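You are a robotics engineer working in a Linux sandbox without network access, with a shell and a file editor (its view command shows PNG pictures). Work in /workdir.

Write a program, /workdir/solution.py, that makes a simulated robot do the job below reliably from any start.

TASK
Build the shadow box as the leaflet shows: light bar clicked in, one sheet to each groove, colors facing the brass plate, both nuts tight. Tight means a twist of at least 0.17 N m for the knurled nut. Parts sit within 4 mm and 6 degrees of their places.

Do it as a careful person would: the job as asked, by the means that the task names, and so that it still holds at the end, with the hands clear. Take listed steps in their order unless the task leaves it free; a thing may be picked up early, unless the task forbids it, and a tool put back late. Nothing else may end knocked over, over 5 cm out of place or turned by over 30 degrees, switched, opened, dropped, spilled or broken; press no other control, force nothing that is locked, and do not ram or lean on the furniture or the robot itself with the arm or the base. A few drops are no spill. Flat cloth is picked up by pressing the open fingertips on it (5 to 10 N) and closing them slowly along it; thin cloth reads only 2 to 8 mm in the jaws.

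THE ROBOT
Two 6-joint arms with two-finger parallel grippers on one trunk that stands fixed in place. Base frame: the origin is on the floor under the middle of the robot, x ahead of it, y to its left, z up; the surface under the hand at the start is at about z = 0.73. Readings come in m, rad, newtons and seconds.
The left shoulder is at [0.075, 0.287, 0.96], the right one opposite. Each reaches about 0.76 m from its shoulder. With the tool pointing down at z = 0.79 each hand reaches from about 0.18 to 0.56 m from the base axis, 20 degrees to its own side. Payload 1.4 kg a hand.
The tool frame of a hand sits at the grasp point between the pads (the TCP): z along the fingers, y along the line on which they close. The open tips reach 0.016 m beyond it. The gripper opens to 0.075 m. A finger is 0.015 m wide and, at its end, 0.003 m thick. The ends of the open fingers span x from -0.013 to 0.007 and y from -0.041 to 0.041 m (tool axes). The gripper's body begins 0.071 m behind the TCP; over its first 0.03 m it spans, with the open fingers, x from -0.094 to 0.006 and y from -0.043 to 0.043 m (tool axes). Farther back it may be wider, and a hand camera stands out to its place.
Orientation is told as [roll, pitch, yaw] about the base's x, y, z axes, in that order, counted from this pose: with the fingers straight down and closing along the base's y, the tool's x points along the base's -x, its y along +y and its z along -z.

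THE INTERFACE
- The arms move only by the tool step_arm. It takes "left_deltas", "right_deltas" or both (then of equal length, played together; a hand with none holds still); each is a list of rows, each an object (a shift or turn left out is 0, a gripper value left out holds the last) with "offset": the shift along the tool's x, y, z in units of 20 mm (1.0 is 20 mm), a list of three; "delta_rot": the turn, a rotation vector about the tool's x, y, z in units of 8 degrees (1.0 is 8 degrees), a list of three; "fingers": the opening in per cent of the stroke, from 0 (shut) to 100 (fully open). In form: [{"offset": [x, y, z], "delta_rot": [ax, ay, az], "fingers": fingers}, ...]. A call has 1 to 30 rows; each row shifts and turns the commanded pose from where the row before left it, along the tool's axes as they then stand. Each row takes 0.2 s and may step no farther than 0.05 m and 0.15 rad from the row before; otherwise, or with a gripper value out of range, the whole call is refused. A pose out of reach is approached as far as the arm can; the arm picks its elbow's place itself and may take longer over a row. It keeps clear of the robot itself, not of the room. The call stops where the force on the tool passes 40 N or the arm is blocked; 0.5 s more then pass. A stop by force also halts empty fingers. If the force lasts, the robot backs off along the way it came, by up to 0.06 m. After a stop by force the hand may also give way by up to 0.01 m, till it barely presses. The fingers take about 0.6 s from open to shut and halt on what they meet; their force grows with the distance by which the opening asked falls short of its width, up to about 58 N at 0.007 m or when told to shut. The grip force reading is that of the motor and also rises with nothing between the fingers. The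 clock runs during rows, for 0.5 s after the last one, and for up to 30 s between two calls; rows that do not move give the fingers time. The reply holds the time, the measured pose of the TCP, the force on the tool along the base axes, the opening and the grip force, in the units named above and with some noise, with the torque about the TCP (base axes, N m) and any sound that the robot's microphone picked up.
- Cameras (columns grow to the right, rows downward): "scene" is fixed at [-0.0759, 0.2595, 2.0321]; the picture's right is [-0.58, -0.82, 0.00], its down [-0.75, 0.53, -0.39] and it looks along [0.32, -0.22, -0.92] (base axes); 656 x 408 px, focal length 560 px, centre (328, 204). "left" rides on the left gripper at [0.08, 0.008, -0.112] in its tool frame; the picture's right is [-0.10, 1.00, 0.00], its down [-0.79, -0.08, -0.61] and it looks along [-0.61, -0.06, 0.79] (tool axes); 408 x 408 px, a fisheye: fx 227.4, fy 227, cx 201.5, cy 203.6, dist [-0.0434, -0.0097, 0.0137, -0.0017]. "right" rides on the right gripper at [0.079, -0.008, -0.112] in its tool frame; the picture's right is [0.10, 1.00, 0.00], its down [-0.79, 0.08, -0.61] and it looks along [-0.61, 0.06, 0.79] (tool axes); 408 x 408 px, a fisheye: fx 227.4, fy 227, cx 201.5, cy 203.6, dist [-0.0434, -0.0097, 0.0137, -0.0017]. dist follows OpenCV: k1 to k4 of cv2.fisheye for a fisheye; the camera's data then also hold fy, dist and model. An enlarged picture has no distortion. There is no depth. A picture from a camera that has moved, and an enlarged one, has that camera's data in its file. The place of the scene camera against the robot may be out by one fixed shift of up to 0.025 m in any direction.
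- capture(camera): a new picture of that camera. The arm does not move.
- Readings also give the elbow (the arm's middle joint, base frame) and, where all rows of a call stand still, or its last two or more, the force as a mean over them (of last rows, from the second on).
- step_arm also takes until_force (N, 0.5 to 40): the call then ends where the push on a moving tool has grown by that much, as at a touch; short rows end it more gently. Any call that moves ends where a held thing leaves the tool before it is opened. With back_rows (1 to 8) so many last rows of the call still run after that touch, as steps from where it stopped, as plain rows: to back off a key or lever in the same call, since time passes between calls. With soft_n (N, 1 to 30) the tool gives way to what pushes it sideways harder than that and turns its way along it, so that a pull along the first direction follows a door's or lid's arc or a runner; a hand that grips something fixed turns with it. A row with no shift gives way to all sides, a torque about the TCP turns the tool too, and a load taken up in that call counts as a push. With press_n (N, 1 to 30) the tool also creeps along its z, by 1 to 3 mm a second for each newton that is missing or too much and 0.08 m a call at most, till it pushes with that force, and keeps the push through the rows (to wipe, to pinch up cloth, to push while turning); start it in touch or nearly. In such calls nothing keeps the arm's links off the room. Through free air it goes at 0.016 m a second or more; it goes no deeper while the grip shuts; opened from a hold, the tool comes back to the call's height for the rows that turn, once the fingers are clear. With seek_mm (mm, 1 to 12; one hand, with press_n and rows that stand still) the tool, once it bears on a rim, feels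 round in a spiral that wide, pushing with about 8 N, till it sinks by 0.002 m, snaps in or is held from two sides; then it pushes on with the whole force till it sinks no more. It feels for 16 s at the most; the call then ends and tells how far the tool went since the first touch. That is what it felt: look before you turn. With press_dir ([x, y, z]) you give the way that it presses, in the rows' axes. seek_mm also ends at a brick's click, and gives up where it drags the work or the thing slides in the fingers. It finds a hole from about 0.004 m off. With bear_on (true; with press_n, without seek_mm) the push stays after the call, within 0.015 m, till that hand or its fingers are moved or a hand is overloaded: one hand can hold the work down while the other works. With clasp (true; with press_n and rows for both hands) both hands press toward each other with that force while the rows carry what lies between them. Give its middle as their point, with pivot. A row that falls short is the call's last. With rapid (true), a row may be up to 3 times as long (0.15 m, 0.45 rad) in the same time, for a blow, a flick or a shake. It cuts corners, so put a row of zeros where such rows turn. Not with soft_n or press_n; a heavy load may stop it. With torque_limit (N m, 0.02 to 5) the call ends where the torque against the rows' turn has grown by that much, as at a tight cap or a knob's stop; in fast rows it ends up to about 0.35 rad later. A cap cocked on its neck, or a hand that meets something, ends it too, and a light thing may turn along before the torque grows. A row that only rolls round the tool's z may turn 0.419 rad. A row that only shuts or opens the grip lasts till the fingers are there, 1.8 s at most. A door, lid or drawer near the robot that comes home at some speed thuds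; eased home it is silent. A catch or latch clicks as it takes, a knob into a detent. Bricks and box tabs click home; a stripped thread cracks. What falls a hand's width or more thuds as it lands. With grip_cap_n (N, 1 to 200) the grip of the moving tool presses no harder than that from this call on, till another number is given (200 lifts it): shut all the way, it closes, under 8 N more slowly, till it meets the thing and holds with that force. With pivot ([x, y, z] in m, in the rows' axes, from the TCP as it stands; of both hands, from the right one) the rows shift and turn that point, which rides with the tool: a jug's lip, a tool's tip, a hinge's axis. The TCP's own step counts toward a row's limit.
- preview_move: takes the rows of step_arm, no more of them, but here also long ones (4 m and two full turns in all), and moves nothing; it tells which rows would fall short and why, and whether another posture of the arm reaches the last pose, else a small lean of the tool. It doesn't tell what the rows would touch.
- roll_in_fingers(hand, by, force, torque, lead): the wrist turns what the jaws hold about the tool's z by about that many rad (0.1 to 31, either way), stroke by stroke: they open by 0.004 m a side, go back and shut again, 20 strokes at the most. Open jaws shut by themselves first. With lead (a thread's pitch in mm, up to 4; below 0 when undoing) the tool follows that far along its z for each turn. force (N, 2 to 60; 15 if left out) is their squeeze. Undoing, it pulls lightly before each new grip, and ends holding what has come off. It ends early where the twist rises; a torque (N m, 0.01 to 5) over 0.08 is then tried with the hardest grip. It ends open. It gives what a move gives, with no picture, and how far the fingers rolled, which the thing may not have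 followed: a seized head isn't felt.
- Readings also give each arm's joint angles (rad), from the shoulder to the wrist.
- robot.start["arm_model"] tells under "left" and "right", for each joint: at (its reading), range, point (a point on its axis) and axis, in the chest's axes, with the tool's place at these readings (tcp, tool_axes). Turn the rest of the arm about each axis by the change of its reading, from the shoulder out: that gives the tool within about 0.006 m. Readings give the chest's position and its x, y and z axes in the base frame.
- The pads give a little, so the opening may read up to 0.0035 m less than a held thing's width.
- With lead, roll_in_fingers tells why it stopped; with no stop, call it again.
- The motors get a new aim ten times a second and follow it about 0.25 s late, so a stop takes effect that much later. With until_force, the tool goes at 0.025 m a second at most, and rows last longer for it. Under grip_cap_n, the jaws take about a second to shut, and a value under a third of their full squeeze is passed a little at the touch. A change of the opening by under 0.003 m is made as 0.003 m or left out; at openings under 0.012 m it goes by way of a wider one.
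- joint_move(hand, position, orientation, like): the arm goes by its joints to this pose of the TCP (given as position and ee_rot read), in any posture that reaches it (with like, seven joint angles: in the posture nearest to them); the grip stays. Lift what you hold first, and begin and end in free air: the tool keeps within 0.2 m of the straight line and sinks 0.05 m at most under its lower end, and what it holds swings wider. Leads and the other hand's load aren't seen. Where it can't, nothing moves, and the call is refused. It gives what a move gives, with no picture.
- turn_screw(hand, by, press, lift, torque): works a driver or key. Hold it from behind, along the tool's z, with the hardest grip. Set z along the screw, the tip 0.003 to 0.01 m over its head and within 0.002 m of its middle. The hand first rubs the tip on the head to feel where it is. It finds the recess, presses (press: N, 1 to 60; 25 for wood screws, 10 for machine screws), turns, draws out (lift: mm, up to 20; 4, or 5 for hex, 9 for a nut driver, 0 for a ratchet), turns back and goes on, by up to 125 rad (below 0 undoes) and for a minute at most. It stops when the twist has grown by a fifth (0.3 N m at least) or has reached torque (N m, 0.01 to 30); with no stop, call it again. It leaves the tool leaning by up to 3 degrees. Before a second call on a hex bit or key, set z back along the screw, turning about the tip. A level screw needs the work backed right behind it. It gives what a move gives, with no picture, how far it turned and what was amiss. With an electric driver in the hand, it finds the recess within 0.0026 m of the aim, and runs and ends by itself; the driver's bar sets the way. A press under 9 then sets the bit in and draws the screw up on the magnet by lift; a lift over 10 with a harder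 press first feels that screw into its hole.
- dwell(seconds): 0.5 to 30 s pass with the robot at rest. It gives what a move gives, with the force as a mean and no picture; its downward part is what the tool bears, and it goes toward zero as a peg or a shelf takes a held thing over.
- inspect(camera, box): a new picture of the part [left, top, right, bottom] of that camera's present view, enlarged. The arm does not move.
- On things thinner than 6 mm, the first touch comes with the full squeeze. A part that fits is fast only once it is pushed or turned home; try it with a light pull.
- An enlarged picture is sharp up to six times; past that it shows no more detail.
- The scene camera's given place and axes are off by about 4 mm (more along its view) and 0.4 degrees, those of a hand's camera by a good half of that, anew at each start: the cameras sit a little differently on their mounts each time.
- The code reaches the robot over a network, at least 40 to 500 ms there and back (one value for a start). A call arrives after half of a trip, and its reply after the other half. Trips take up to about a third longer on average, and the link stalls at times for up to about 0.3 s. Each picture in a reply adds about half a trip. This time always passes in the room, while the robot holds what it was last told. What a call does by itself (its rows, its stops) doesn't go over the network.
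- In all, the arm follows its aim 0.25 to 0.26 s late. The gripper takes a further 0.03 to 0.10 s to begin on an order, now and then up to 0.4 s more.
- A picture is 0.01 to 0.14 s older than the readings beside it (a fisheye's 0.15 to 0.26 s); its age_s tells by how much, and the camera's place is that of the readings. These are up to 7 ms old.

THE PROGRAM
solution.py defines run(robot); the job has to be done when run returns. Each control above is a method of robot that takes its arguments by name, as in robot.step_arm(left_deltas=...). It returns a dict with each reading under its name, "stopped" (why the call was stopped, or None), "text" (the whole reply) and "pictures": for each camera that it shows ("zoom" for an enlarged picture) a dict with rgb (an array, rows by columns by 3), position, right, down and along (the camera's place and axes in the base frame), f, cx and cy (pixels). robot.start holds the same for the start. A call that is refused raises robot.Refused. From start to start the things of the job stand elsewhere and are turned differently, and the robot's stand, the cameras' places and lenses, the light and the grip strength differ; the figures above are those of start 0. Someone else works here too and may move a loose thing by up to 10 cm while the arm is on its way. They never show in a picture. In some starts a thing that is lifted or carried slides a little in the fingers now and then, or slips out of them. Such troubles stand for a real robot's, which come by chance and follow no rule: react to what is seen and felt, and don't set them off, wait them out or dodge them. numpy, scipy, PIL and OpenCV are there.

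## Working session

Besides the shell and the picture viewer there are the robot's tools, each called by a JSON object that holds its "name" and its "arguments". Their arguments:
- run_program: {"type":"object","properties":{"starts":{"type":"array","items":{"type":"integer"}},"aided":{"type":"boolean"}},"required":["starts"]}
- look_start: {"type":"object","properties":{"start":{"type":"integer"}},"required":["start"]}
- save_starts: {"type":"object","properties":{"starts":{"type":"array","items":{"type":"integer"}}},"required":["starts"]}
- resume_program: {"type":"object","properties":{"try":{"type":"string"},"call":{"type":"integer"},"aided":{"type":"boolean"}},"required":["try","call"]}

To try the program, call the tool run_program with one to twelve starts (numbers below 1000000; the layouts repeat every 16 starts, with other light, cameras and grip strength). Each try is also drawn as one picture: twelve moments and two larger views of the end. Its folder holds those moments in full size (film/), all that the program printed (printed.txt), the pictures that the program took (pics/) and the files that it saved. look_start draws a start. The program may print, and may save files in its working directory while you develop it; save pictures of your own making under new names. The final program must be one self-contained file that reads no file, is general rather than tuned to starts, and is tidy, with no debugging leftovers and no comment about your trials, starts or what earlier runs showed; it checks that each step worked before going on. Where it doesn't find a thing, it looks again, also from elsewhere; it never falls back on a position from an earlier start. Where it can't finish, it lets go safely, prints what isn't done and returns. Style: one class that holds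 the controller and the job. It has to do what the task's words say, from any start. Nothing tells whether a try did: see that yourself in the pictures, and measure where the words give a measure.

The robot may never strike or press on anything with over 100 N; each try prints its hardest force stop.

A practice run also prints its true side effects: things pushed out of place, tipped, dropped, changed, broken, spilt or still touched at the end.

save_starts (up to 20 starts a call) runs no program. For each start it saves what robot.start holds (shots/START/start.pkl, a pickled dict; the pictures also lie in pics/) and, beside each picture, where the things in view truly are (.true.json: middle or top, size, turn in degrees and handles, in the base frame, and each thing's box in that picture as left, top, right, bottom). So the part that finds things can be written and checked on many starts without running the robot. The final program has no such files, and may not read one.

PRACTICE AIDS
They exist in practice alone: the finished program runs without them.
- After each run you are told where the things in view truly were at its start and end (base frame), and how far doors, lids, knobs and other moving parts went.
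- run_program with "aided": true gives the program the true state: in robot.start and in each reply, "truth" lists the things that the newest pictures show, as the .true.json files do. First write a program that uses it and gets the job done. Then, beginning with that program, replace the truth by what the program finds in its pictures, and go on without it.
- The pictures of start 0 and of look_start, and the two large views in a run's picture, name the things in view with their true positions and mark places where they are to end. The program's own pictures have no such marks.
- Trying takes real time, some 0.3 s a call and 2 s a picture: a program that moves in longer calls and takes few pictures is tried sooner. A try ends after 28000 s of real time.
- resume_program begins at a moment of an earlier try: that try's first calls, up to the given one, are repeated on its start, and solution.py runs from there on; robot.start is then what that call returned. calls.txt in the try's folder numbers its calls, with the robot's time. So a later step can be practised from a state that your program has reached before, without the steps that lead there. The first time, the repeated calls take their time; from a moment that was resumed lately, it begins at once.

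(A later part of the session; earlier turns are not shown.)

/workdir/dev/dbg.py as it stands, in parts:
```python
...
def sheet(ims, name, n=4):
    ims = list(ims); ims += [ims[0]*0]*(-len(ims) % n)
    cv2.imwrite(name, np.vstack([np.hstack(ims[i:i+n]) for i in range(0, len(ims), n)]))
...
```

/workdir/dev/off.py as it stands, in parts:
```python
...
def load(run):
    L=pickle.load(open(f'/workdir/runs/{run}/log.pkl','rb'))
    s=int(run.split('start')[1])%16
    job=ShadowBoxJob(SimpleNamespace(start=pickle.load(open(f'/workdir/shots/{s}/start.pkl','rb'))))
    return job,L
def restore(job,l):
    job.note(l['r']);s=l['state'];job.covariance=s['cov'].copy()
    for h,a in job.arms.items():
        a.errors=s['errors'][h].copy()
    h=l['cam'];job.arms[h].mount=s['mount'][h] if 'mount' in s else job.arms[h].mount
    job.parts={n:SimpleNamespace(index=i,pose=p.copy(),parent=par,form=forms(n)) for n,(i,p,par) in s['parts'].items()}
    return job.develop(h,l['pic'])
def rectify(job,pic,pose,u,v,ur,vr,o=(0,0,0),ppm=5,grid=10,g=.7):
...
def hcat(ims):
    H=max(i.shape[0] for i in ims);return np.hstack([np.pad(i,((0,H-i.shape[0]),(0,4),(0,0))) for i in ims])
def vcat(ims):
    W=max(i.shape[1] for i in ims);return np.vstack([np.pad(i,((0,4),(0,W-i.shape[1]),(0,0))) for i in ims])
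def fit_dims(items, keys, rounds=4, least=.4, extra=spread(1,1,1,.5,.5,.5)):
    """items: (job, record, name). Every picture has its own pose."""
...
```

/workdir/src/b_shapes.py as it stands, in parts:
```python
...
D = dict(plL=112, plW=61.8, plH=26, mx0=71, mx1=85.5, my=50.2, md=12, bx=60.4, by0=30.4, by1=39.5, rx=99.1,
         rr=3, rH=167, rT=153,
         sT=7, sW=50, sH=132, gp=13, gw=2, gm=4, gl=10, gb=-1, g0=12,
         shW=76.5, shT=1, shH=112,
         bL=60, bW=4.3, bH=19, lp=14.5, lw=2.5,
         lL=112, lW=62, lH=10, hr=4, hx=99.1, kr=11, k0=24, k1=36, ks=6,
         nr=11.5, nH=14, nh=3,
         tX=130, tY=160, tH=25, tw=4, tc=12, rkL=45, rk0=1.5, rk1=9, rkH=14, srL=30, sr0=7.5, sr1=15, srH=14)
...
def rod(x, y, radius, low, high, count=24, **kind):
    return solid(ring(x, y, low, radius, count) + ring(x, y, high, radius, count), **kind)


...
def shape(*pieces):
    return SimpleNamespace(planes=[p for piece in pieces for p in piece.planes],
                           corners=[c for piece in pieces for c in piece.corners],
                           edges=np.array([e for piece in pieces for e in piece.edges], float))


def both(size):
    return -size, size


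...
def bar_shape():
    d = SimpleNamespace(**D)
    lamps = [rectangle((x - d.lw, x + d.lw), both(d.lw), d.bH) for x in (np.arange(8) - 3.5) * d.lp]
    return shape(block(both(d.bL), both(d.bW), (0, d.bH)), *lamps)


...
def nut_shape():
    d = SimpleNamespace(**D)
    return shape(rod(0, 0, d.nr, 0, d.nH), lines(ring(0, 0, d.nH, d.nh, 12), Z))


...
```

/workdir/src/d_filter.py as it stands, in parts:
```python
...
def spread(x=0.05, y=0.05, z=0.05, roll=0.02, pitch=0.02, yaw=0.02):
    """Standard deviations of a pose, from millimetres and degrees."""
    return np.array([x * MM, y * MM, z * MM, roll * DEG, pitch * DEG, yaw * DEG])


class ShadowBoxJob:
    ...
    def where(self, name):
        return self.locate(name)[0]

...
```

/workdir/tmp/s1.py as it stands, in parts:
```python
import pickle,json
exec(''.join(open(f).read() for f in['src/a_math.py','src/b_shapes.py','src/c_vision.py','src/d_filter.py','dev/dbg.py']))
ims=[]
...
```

View /workdir/tmp/m.png

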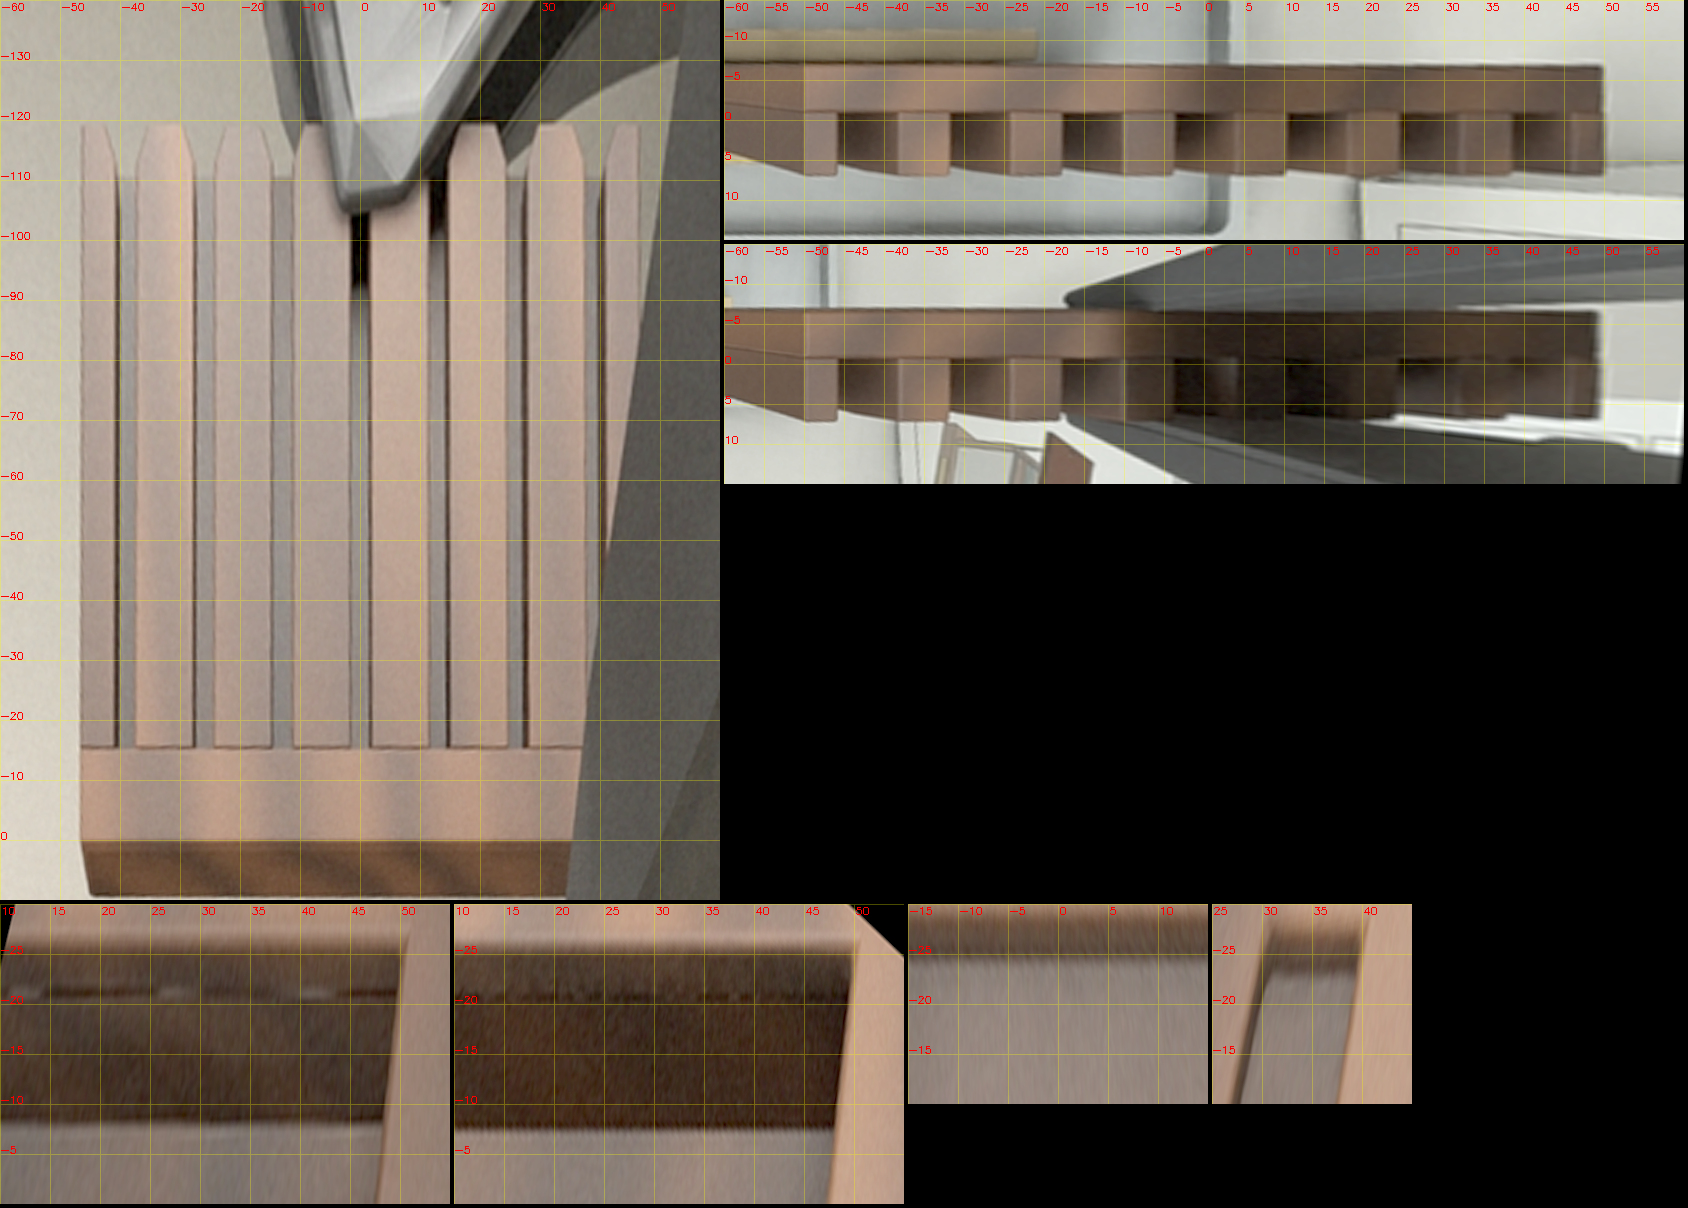

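```bash
cd /workdir; python3 - <<'E'
s=open('src/b_shapes.py').read()
s=s.replace("gp=13, gw=2, gm=4, gl=10, gb=-1, g0=12","gp=14, gw=1.8, gm=3.8, gl=9, gb=-1, g0=17")
s=s.replace("bL=60, bW=4.3, bH=19, lp=14.5, lw=2.5","bL=60, bW=4.3, bH=18, lp=14.5, lw=2.5, lz=18.8")
s=s.replace("both(d.lw), d.bH)","both(d.lw), d.lz)")
s=s.replace("nr=11.5, nH=14, nh=3,","nr=11.3, nH=14, nh=3.2, n0=4, nc=6.5,")
s=s.replace("return shape(rod(0, 0, d.nr, 0, d.nH), lines","return shape(rod(0, 0, d.nr, d.n0, d.nH), rod(0, 0, d.nc, 0, d.n0 + 1, 12), lines")
open('src/b_shapes.py','w').write(s)
E
cat > tmp/h.py <<'E'
exec(open('dev/off.py').read())
job,L=load('010_start14');ims=[]
ims+=fit_dims([(job,L[i],'side1') for i in (4,8,12,63,64,65,71,74)]+[(job,L[i],'side0') for i in(0,1,15,16)],['sT','sW','gp','gw','gm','gl','gb','g0'],extra=spread(2,2,2,2,2,2))[2:8]
ims+=fit_dims([(job,L[i],'bar') for i in (20,26,32,48,49,50,51,52)],['bW','bH','lp','lw','lz'])[2:5]
ims+=fit_dims([(job,L[i],'lid') for i in (19,25,31)],['lW','lH','hr','hx','kr','k0','k1'],extra=spread(1,1,.1))
ims+=fit_dims([(job,L[i],'nut0') for i in (22,28,34,53,54)],['nr','nh','n0'],extra=spread(1,1,.1),least=.3)[-2:]
ims+=fit_dims([(job,L[i],n) for i,n in ((5,'moon'),(9,'moon'),(13,'moon'),(6,'cat'),(21,'back'),(27,'back'),(33,'front'))],['shW','shT'],extra=spread(1,1,.1))[:2]
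sheet(ims,'tmp/m.png',4)
E
python3 tmp/h.py
```

```text
0.632 sT=6.97(0.04) sW=49.97(0.21) gp=14.02(0.06) gw=1.75(0.02) gm=3.78(0.05) gl=7.15(1.23) gb=-1.06(0.07) g0=16.96(0.20)
0.644 sT=6.99(0.04) sW=50.00(0.20) gp=14.03(0.06) gw=1.75(0.02) gm=3.79(0.05) gl=6.20(1.18) gb=-1.06(0.08) g0=16.93(0.19)
0.632 sT=7.00(0.04) sW=49.99(0.19) gp=14.02(0.05) gw=1.74(0.02) gm=3.78(0.05) gl=6.01(1.07) gb=-1.04(0.08) g0=16.89(0.19)
0.645 sT=6.98(0.04) sW=49.99(0.19) gp=14.02(0.05) gw=1.74(0.02) gm=3.78(0.05) gl=5.76(1.07) gb=-1.07(0.07) g0=16.91(0.19)
0.757 bW=4.30(0.02) bH=17.72(0.26) lp=14.34(0.04) lw=2.61(0.03) lz=17.88(0.38)
0.82 bW=4.30(0.02) bH=17.48(0.25) lp=14.31(0.02) lw=2.64(0.02) lz=17.63(0.32)
0.84 bW=4.30(0.02) bH=17.46(0.22) lp=14.32(0.02) lw=2.64(0.02) lz=17.59(0.29)
0.839 bW=4.30(0.02) bH=17.45(0.22) lp=14.32(0.02) lw=2.64(0.02) lz=17.59(0.29)
0.809 lW=62.03(0.12) lH=11.71(0.43) hr=3.50(0.18) hx=99.03(0.24) kr=11.05(0.16) k0=24.35(1.33) k1=36.83(0.78)
0.886 lW=62.02(0.11) lH=11.63(0.40) hr=3.51(0.13) hx=99.04(0.17) kr=11.05(0.16) k0=23.78(1.19) k1=36.65(0.72)
0.886 lW=62.02(0.11) lH=11.63(0.40) hr=3.50(0.13) hx=99.04(0.17) kr=11.05(0.16) k0=23.39(1.28) k1=36.62(0.72)
0.886 lW=62.02(0.11) lH=11.63(0.40) hr=3.51(0.13) hx=99.04(0.17) kr=11.04(0.16) k0=22.93(1.31) k1=36.60(0.72)
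0.727 nr=11.20(0.04) nh=3.29(0.06) n0=3.83(0.18)
0.76 nr=11.21(0.04) nh=3.34(0.06) n0=3.81(0.18)
0.761 nr=11.21(0.04) nh=3.38(0.05) n0=3.81(0.18)
0.761 nr=11.21(0.04) nh=3.39(0.05) n0=3.81(0.18)
0.709 shW=76.45(0.36) shT=1.17(0.03)
0.833 shW=76.37(0.27) shT=1.20(0.02)
0.832 shW=76.36(0.27) shT=1.20(0.02)
0.832 shW=76.36(0.27) shT=1.20(0.02)
```

View /workdir/tmp/m.png

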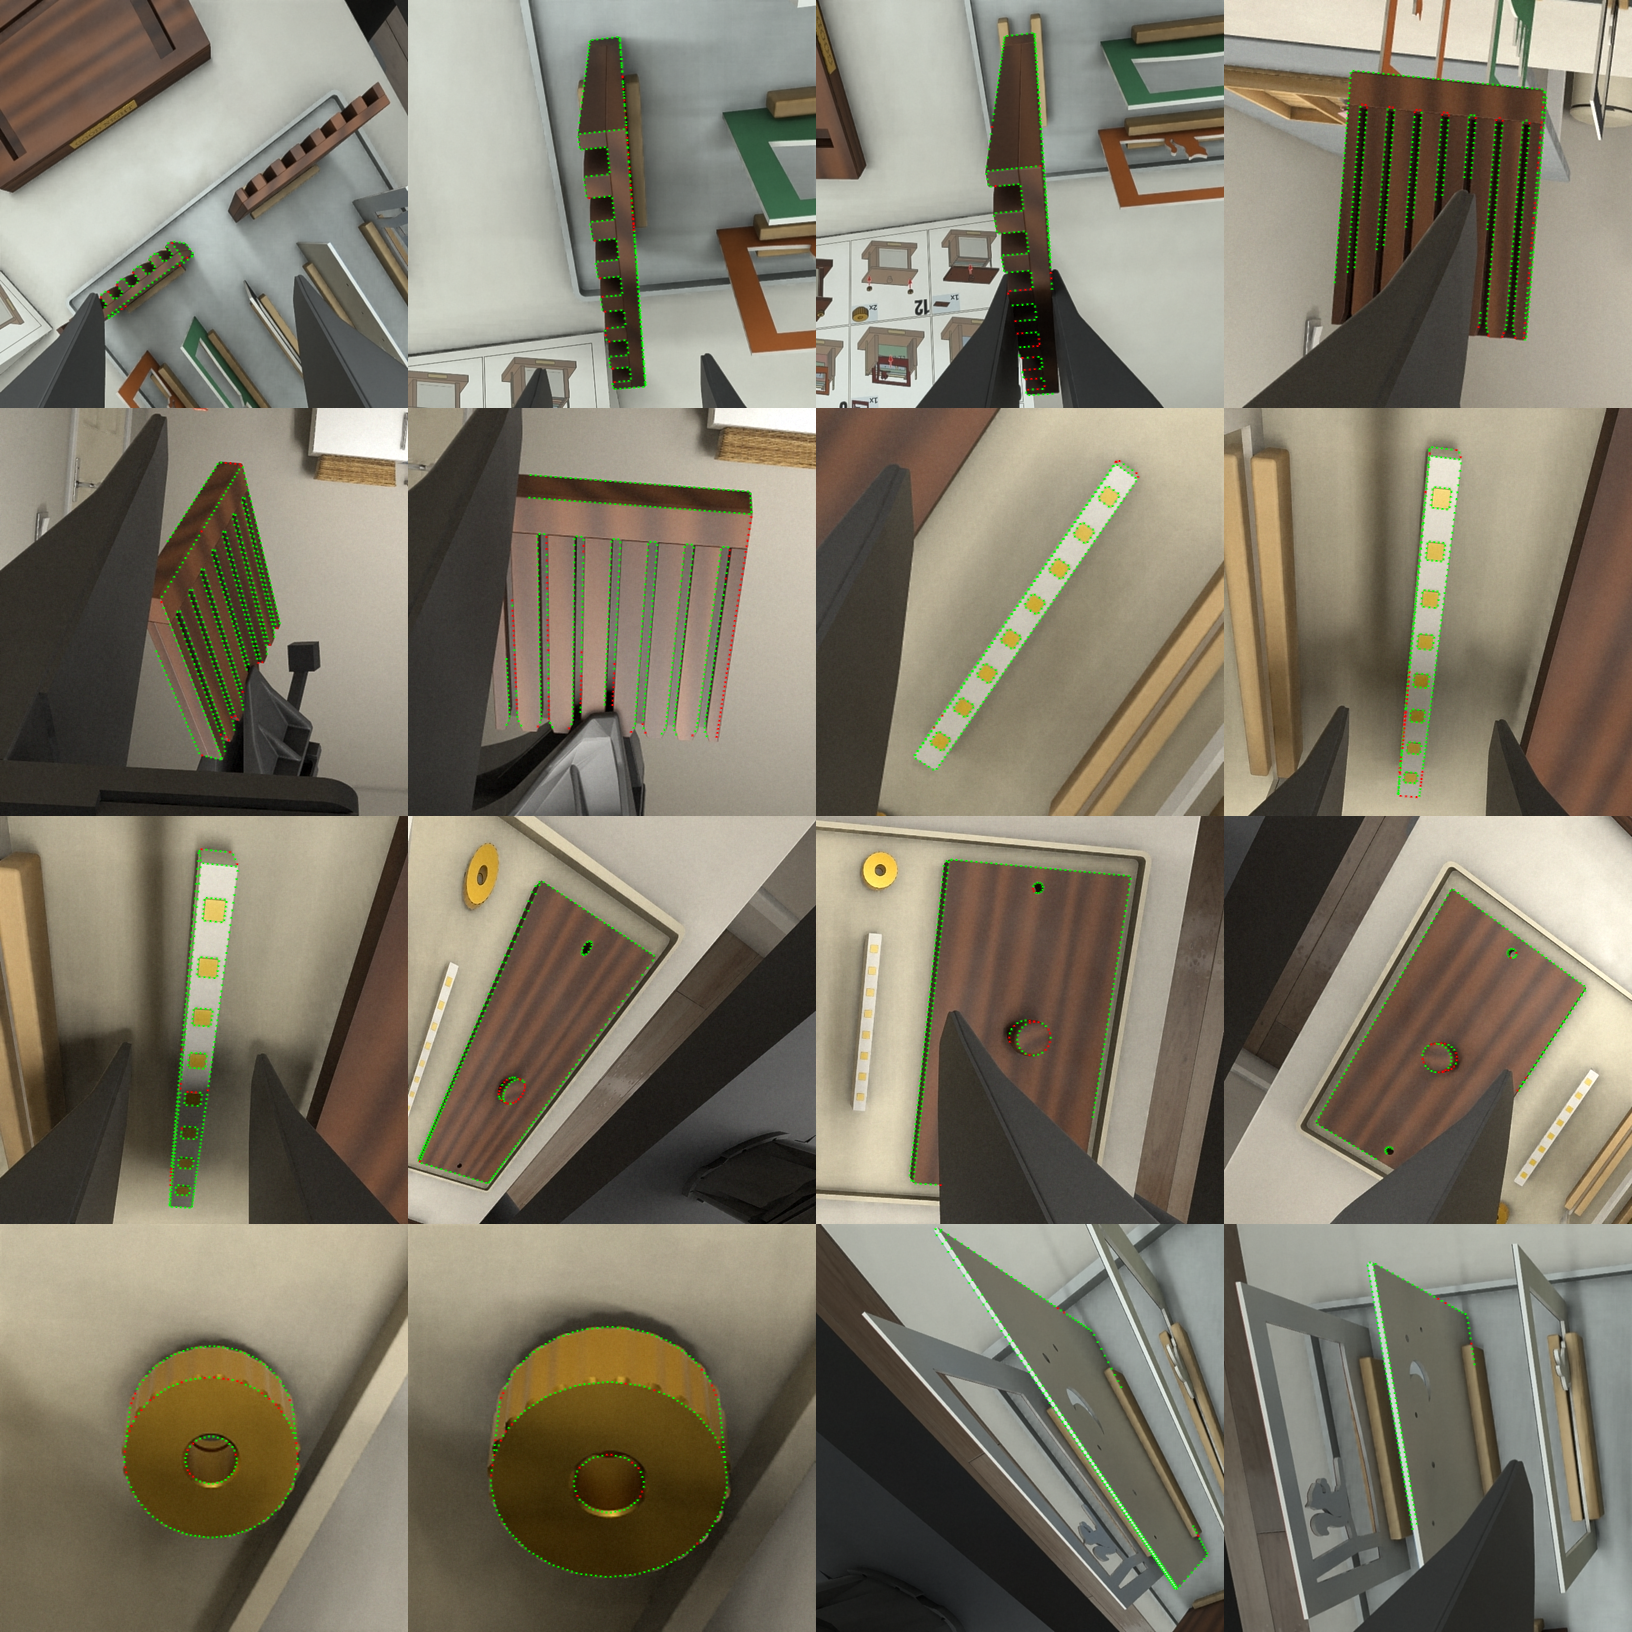

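```bash
cd /workdir; python3 - <<'E'
s=open('src/b_shapes.py').read()
s=s.replace("gw=1.8, gm=3.8, gl=9, gb=-1, g0=17","gw=1.75, gm=3.8, gl=9, gb=-1, g0=17")
s=s.replace("bW=4.3, bH=18, lp=14.5, lw=2.5, lz=18.8","bW=4.3, bH=18, lp=14.3, lw=2.63, lz=18.2")
s=s.replace("lH=10, hr=4, hx=99.1","lH=12, hr=3.5, hx=99")
s=s.replace("shW=76.5, shT=1,","shW=76.4, shT=1.2,").replace("nr=11.3, nH=14, nh=3.2","nr=11.2, nH=14, nh=3.4").replace("rx=99.1","rx=99")
open('src/b_shapes.py','w').write(s)
E
cat > tmp/h.py <<'E'
exec(open('dev/off.py').read())
job,L=load('010_start14');ims=[]
for i,n,z in((12,'paper tray',25),(11,'paper tray',25),(11,'paper tray',19),(25,'wood tray',25),(30,'wood tray',25),(30,'wood tray',19)):
    p=restore(job,L[i]);ims.append(rectify(job,p,job.where(n),X,-Y,(-145,145),(-175,175),(0,0,z),ppm=2.2,g=.9))
cv2.imwrite('tmp/m.png',vcat([hcat(ims[:3]),hcat(ims[3:])]))
E
python3 tmp/h.py
```

```text
(no output)
```

View /workdir/tmp/m.png

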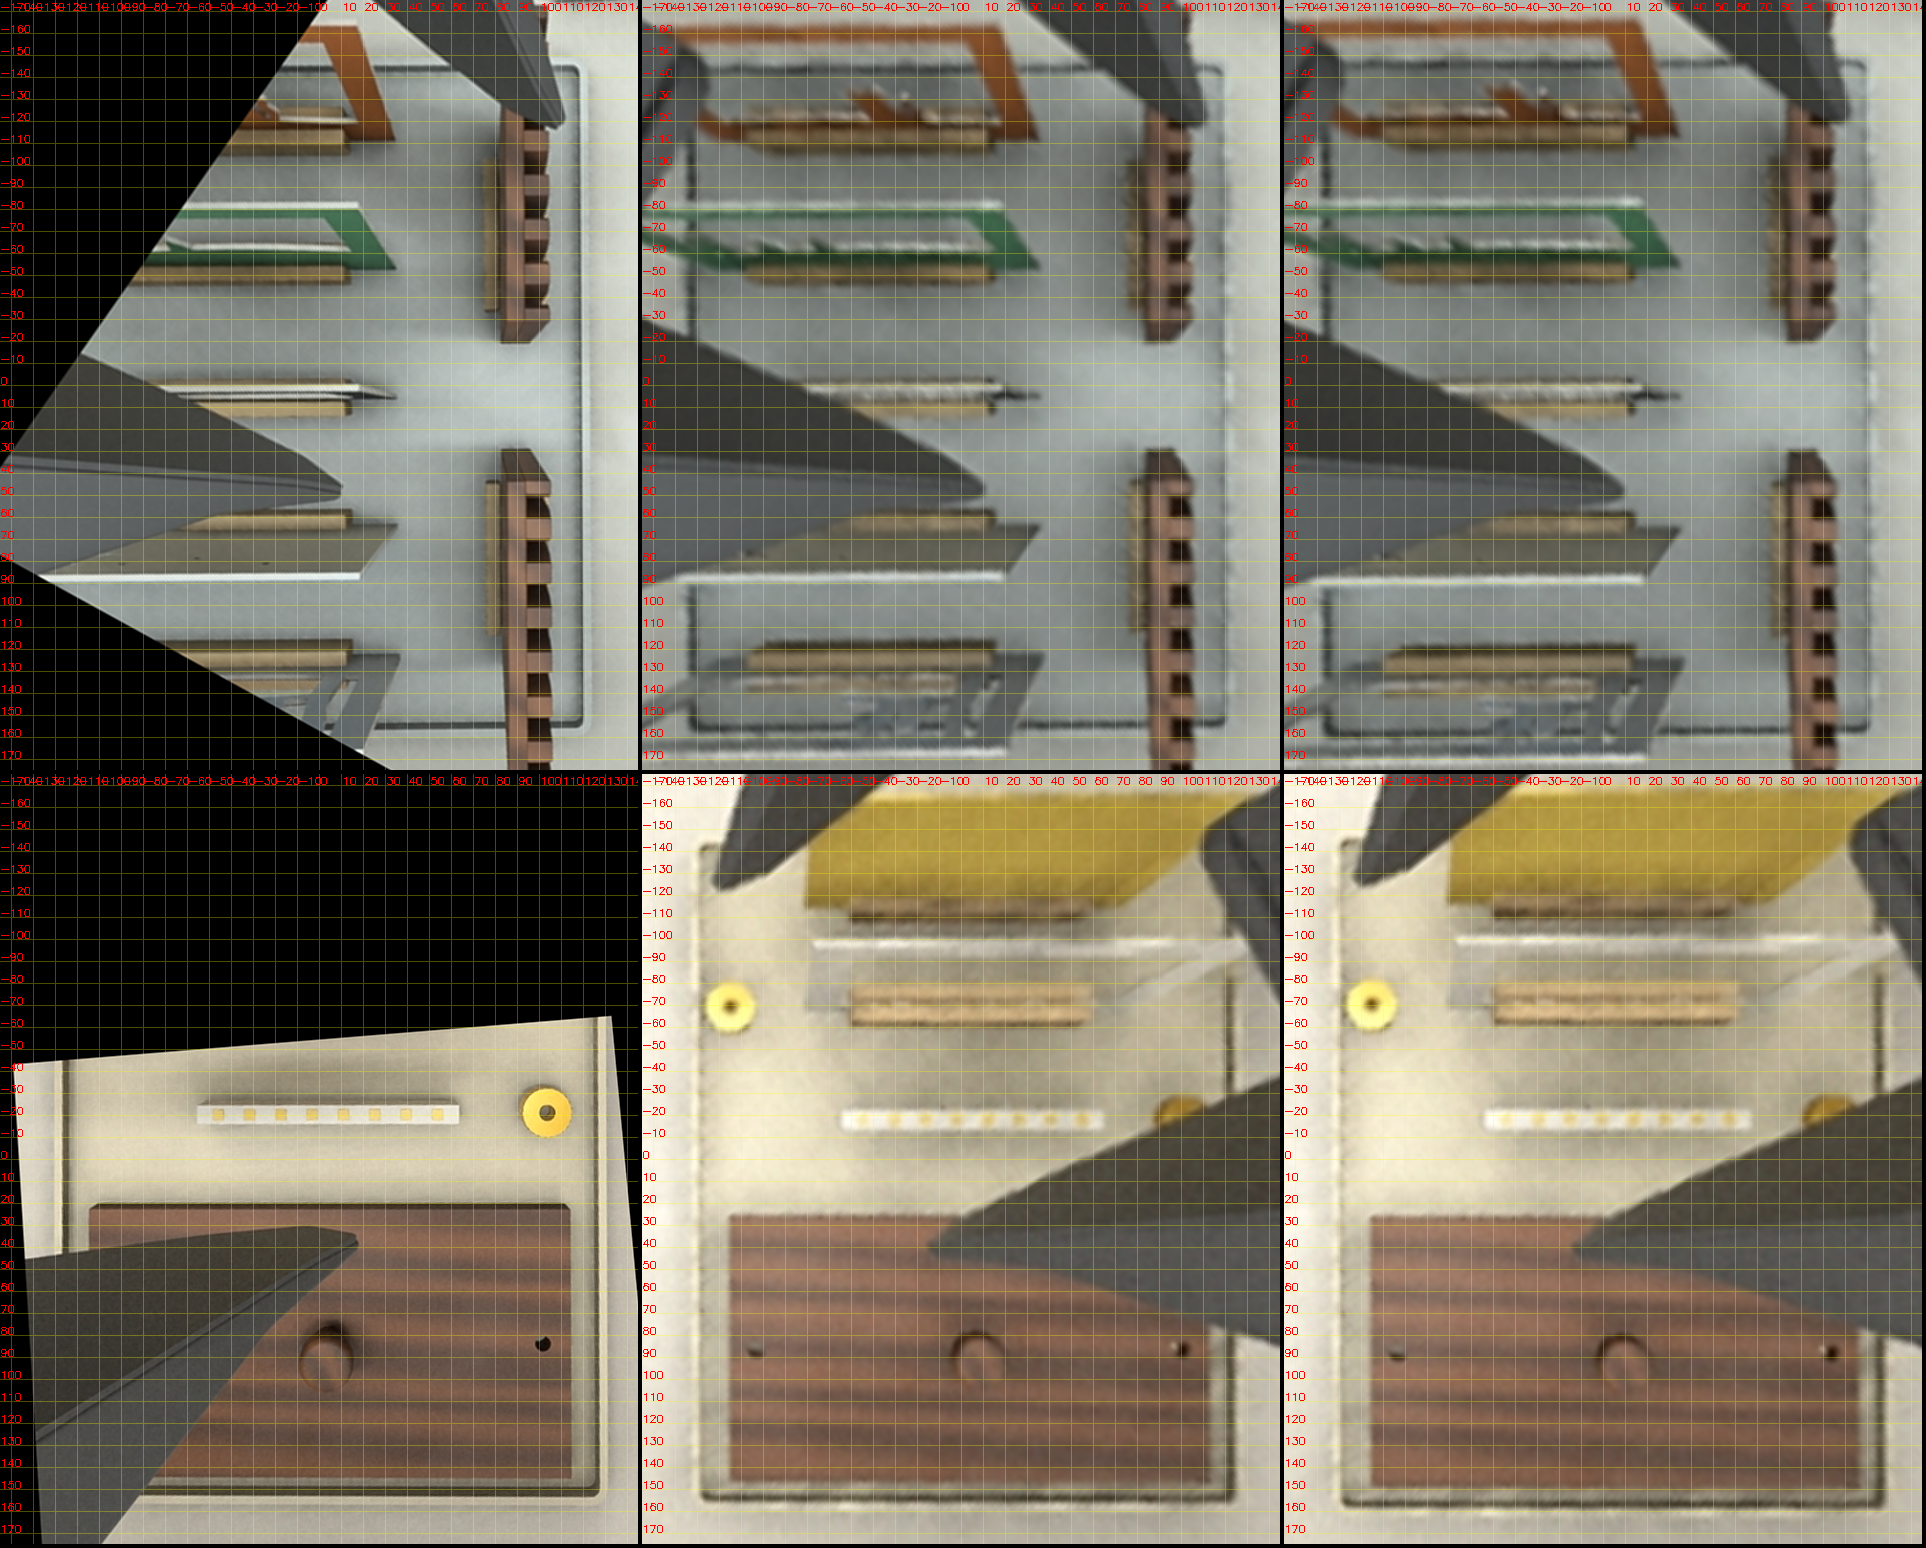

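```bash
cd /workdir; cat > tmp/h.py <<'E'
exec(open('dev/off.py').read())
job,L=load('010_start14');ims=[]
D.update(tH=12,tc=8,rkL=55,rk0=2,rk1=8,rkH=20,srL=35,sr0=7.6,sr1=13.5,srH=20)
ims+=fit_dims([(job,L[i],'paper tray') for i in (0,1,4,5,6,8,9,10,12,13,14,63,64)]+[(job,L[i],'wood tray') for i in(19,20,21,25,26,27,31,32,33,48,50)],['tX','tY','tH','tw','rkL','rk0','rk1','rkH','srL','sr0','sr1','srH'],extra=spread(.5,.5,.1),least=.25,rounds=5)
sheet([ims[i] for i in(2,3,8,9,10,11,12,13,15,16,18,19,21,22,23,0)],'tmp/m.png',4)
E
python3 tmp/h.py
```

```text
0.653 tX=130.02(0.15) tY=160.18(0.16) tH=12.08(0.43) tw=3.83(0.04) rkL=54.88(0.11) rk0=1.92(0.03) rk1=8.23(0.03) rkH=19.14(0.16) srL=34.78(0.22) sr0=7.93(0.15) sr1=13.95(0.15) srH=18.35(0.74)
0.772 tX=130.09(0.13) tY=160.29(0.13) tH=12.04(0.36) tw=3.77(0.03) rkL=54.80(0.08) rk0=1.89(0.03) rk1=8.30(0.02) rkH=18.93(0.14) srL=34.71(0.15) sr0=8.08(0.11) sr1=14.23(0.11) srH=16.85(0.60)
0.762 tX=130.14(0.13) tY=160.38(0.13) tH=11.87(0.35) tw=3.75(0.03) rkL=54.76(0.08) rk0=1.84(0.03) rk1=8.30(0.03) rkH=18.89(0.14) srL=34.73(0.14) sr0=8.01(0.10) sr1=14.34(0.10) srH=15.65(0.53)
0.771 tX=130.22(0.12) tY=160.46(0.13) tH=11.76(0.34) tw=3.78(0.03) rkL=54.77(0.08) rk0=1.81(0.03) rk1=8.29(0.03) rkH=18.85(0.14) srL=34.75(0.13) sr0=7.95(0.10) sr1=14.39(0.09) srH=15.36(0.44)
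0.769 tX=130.26(0.12) tY=160.51(0.13) tH=11.69(0.35) tw=3.78(0.03) rkL=54.78(0.08) rk0=1.78(0.03) rk1=8.27(0.02) rkH=18.84(0.14) srL=34.75(0.13) sr0=7.92(0.10) sr1=14.40(0.09) srH=15.30(0.42)
```

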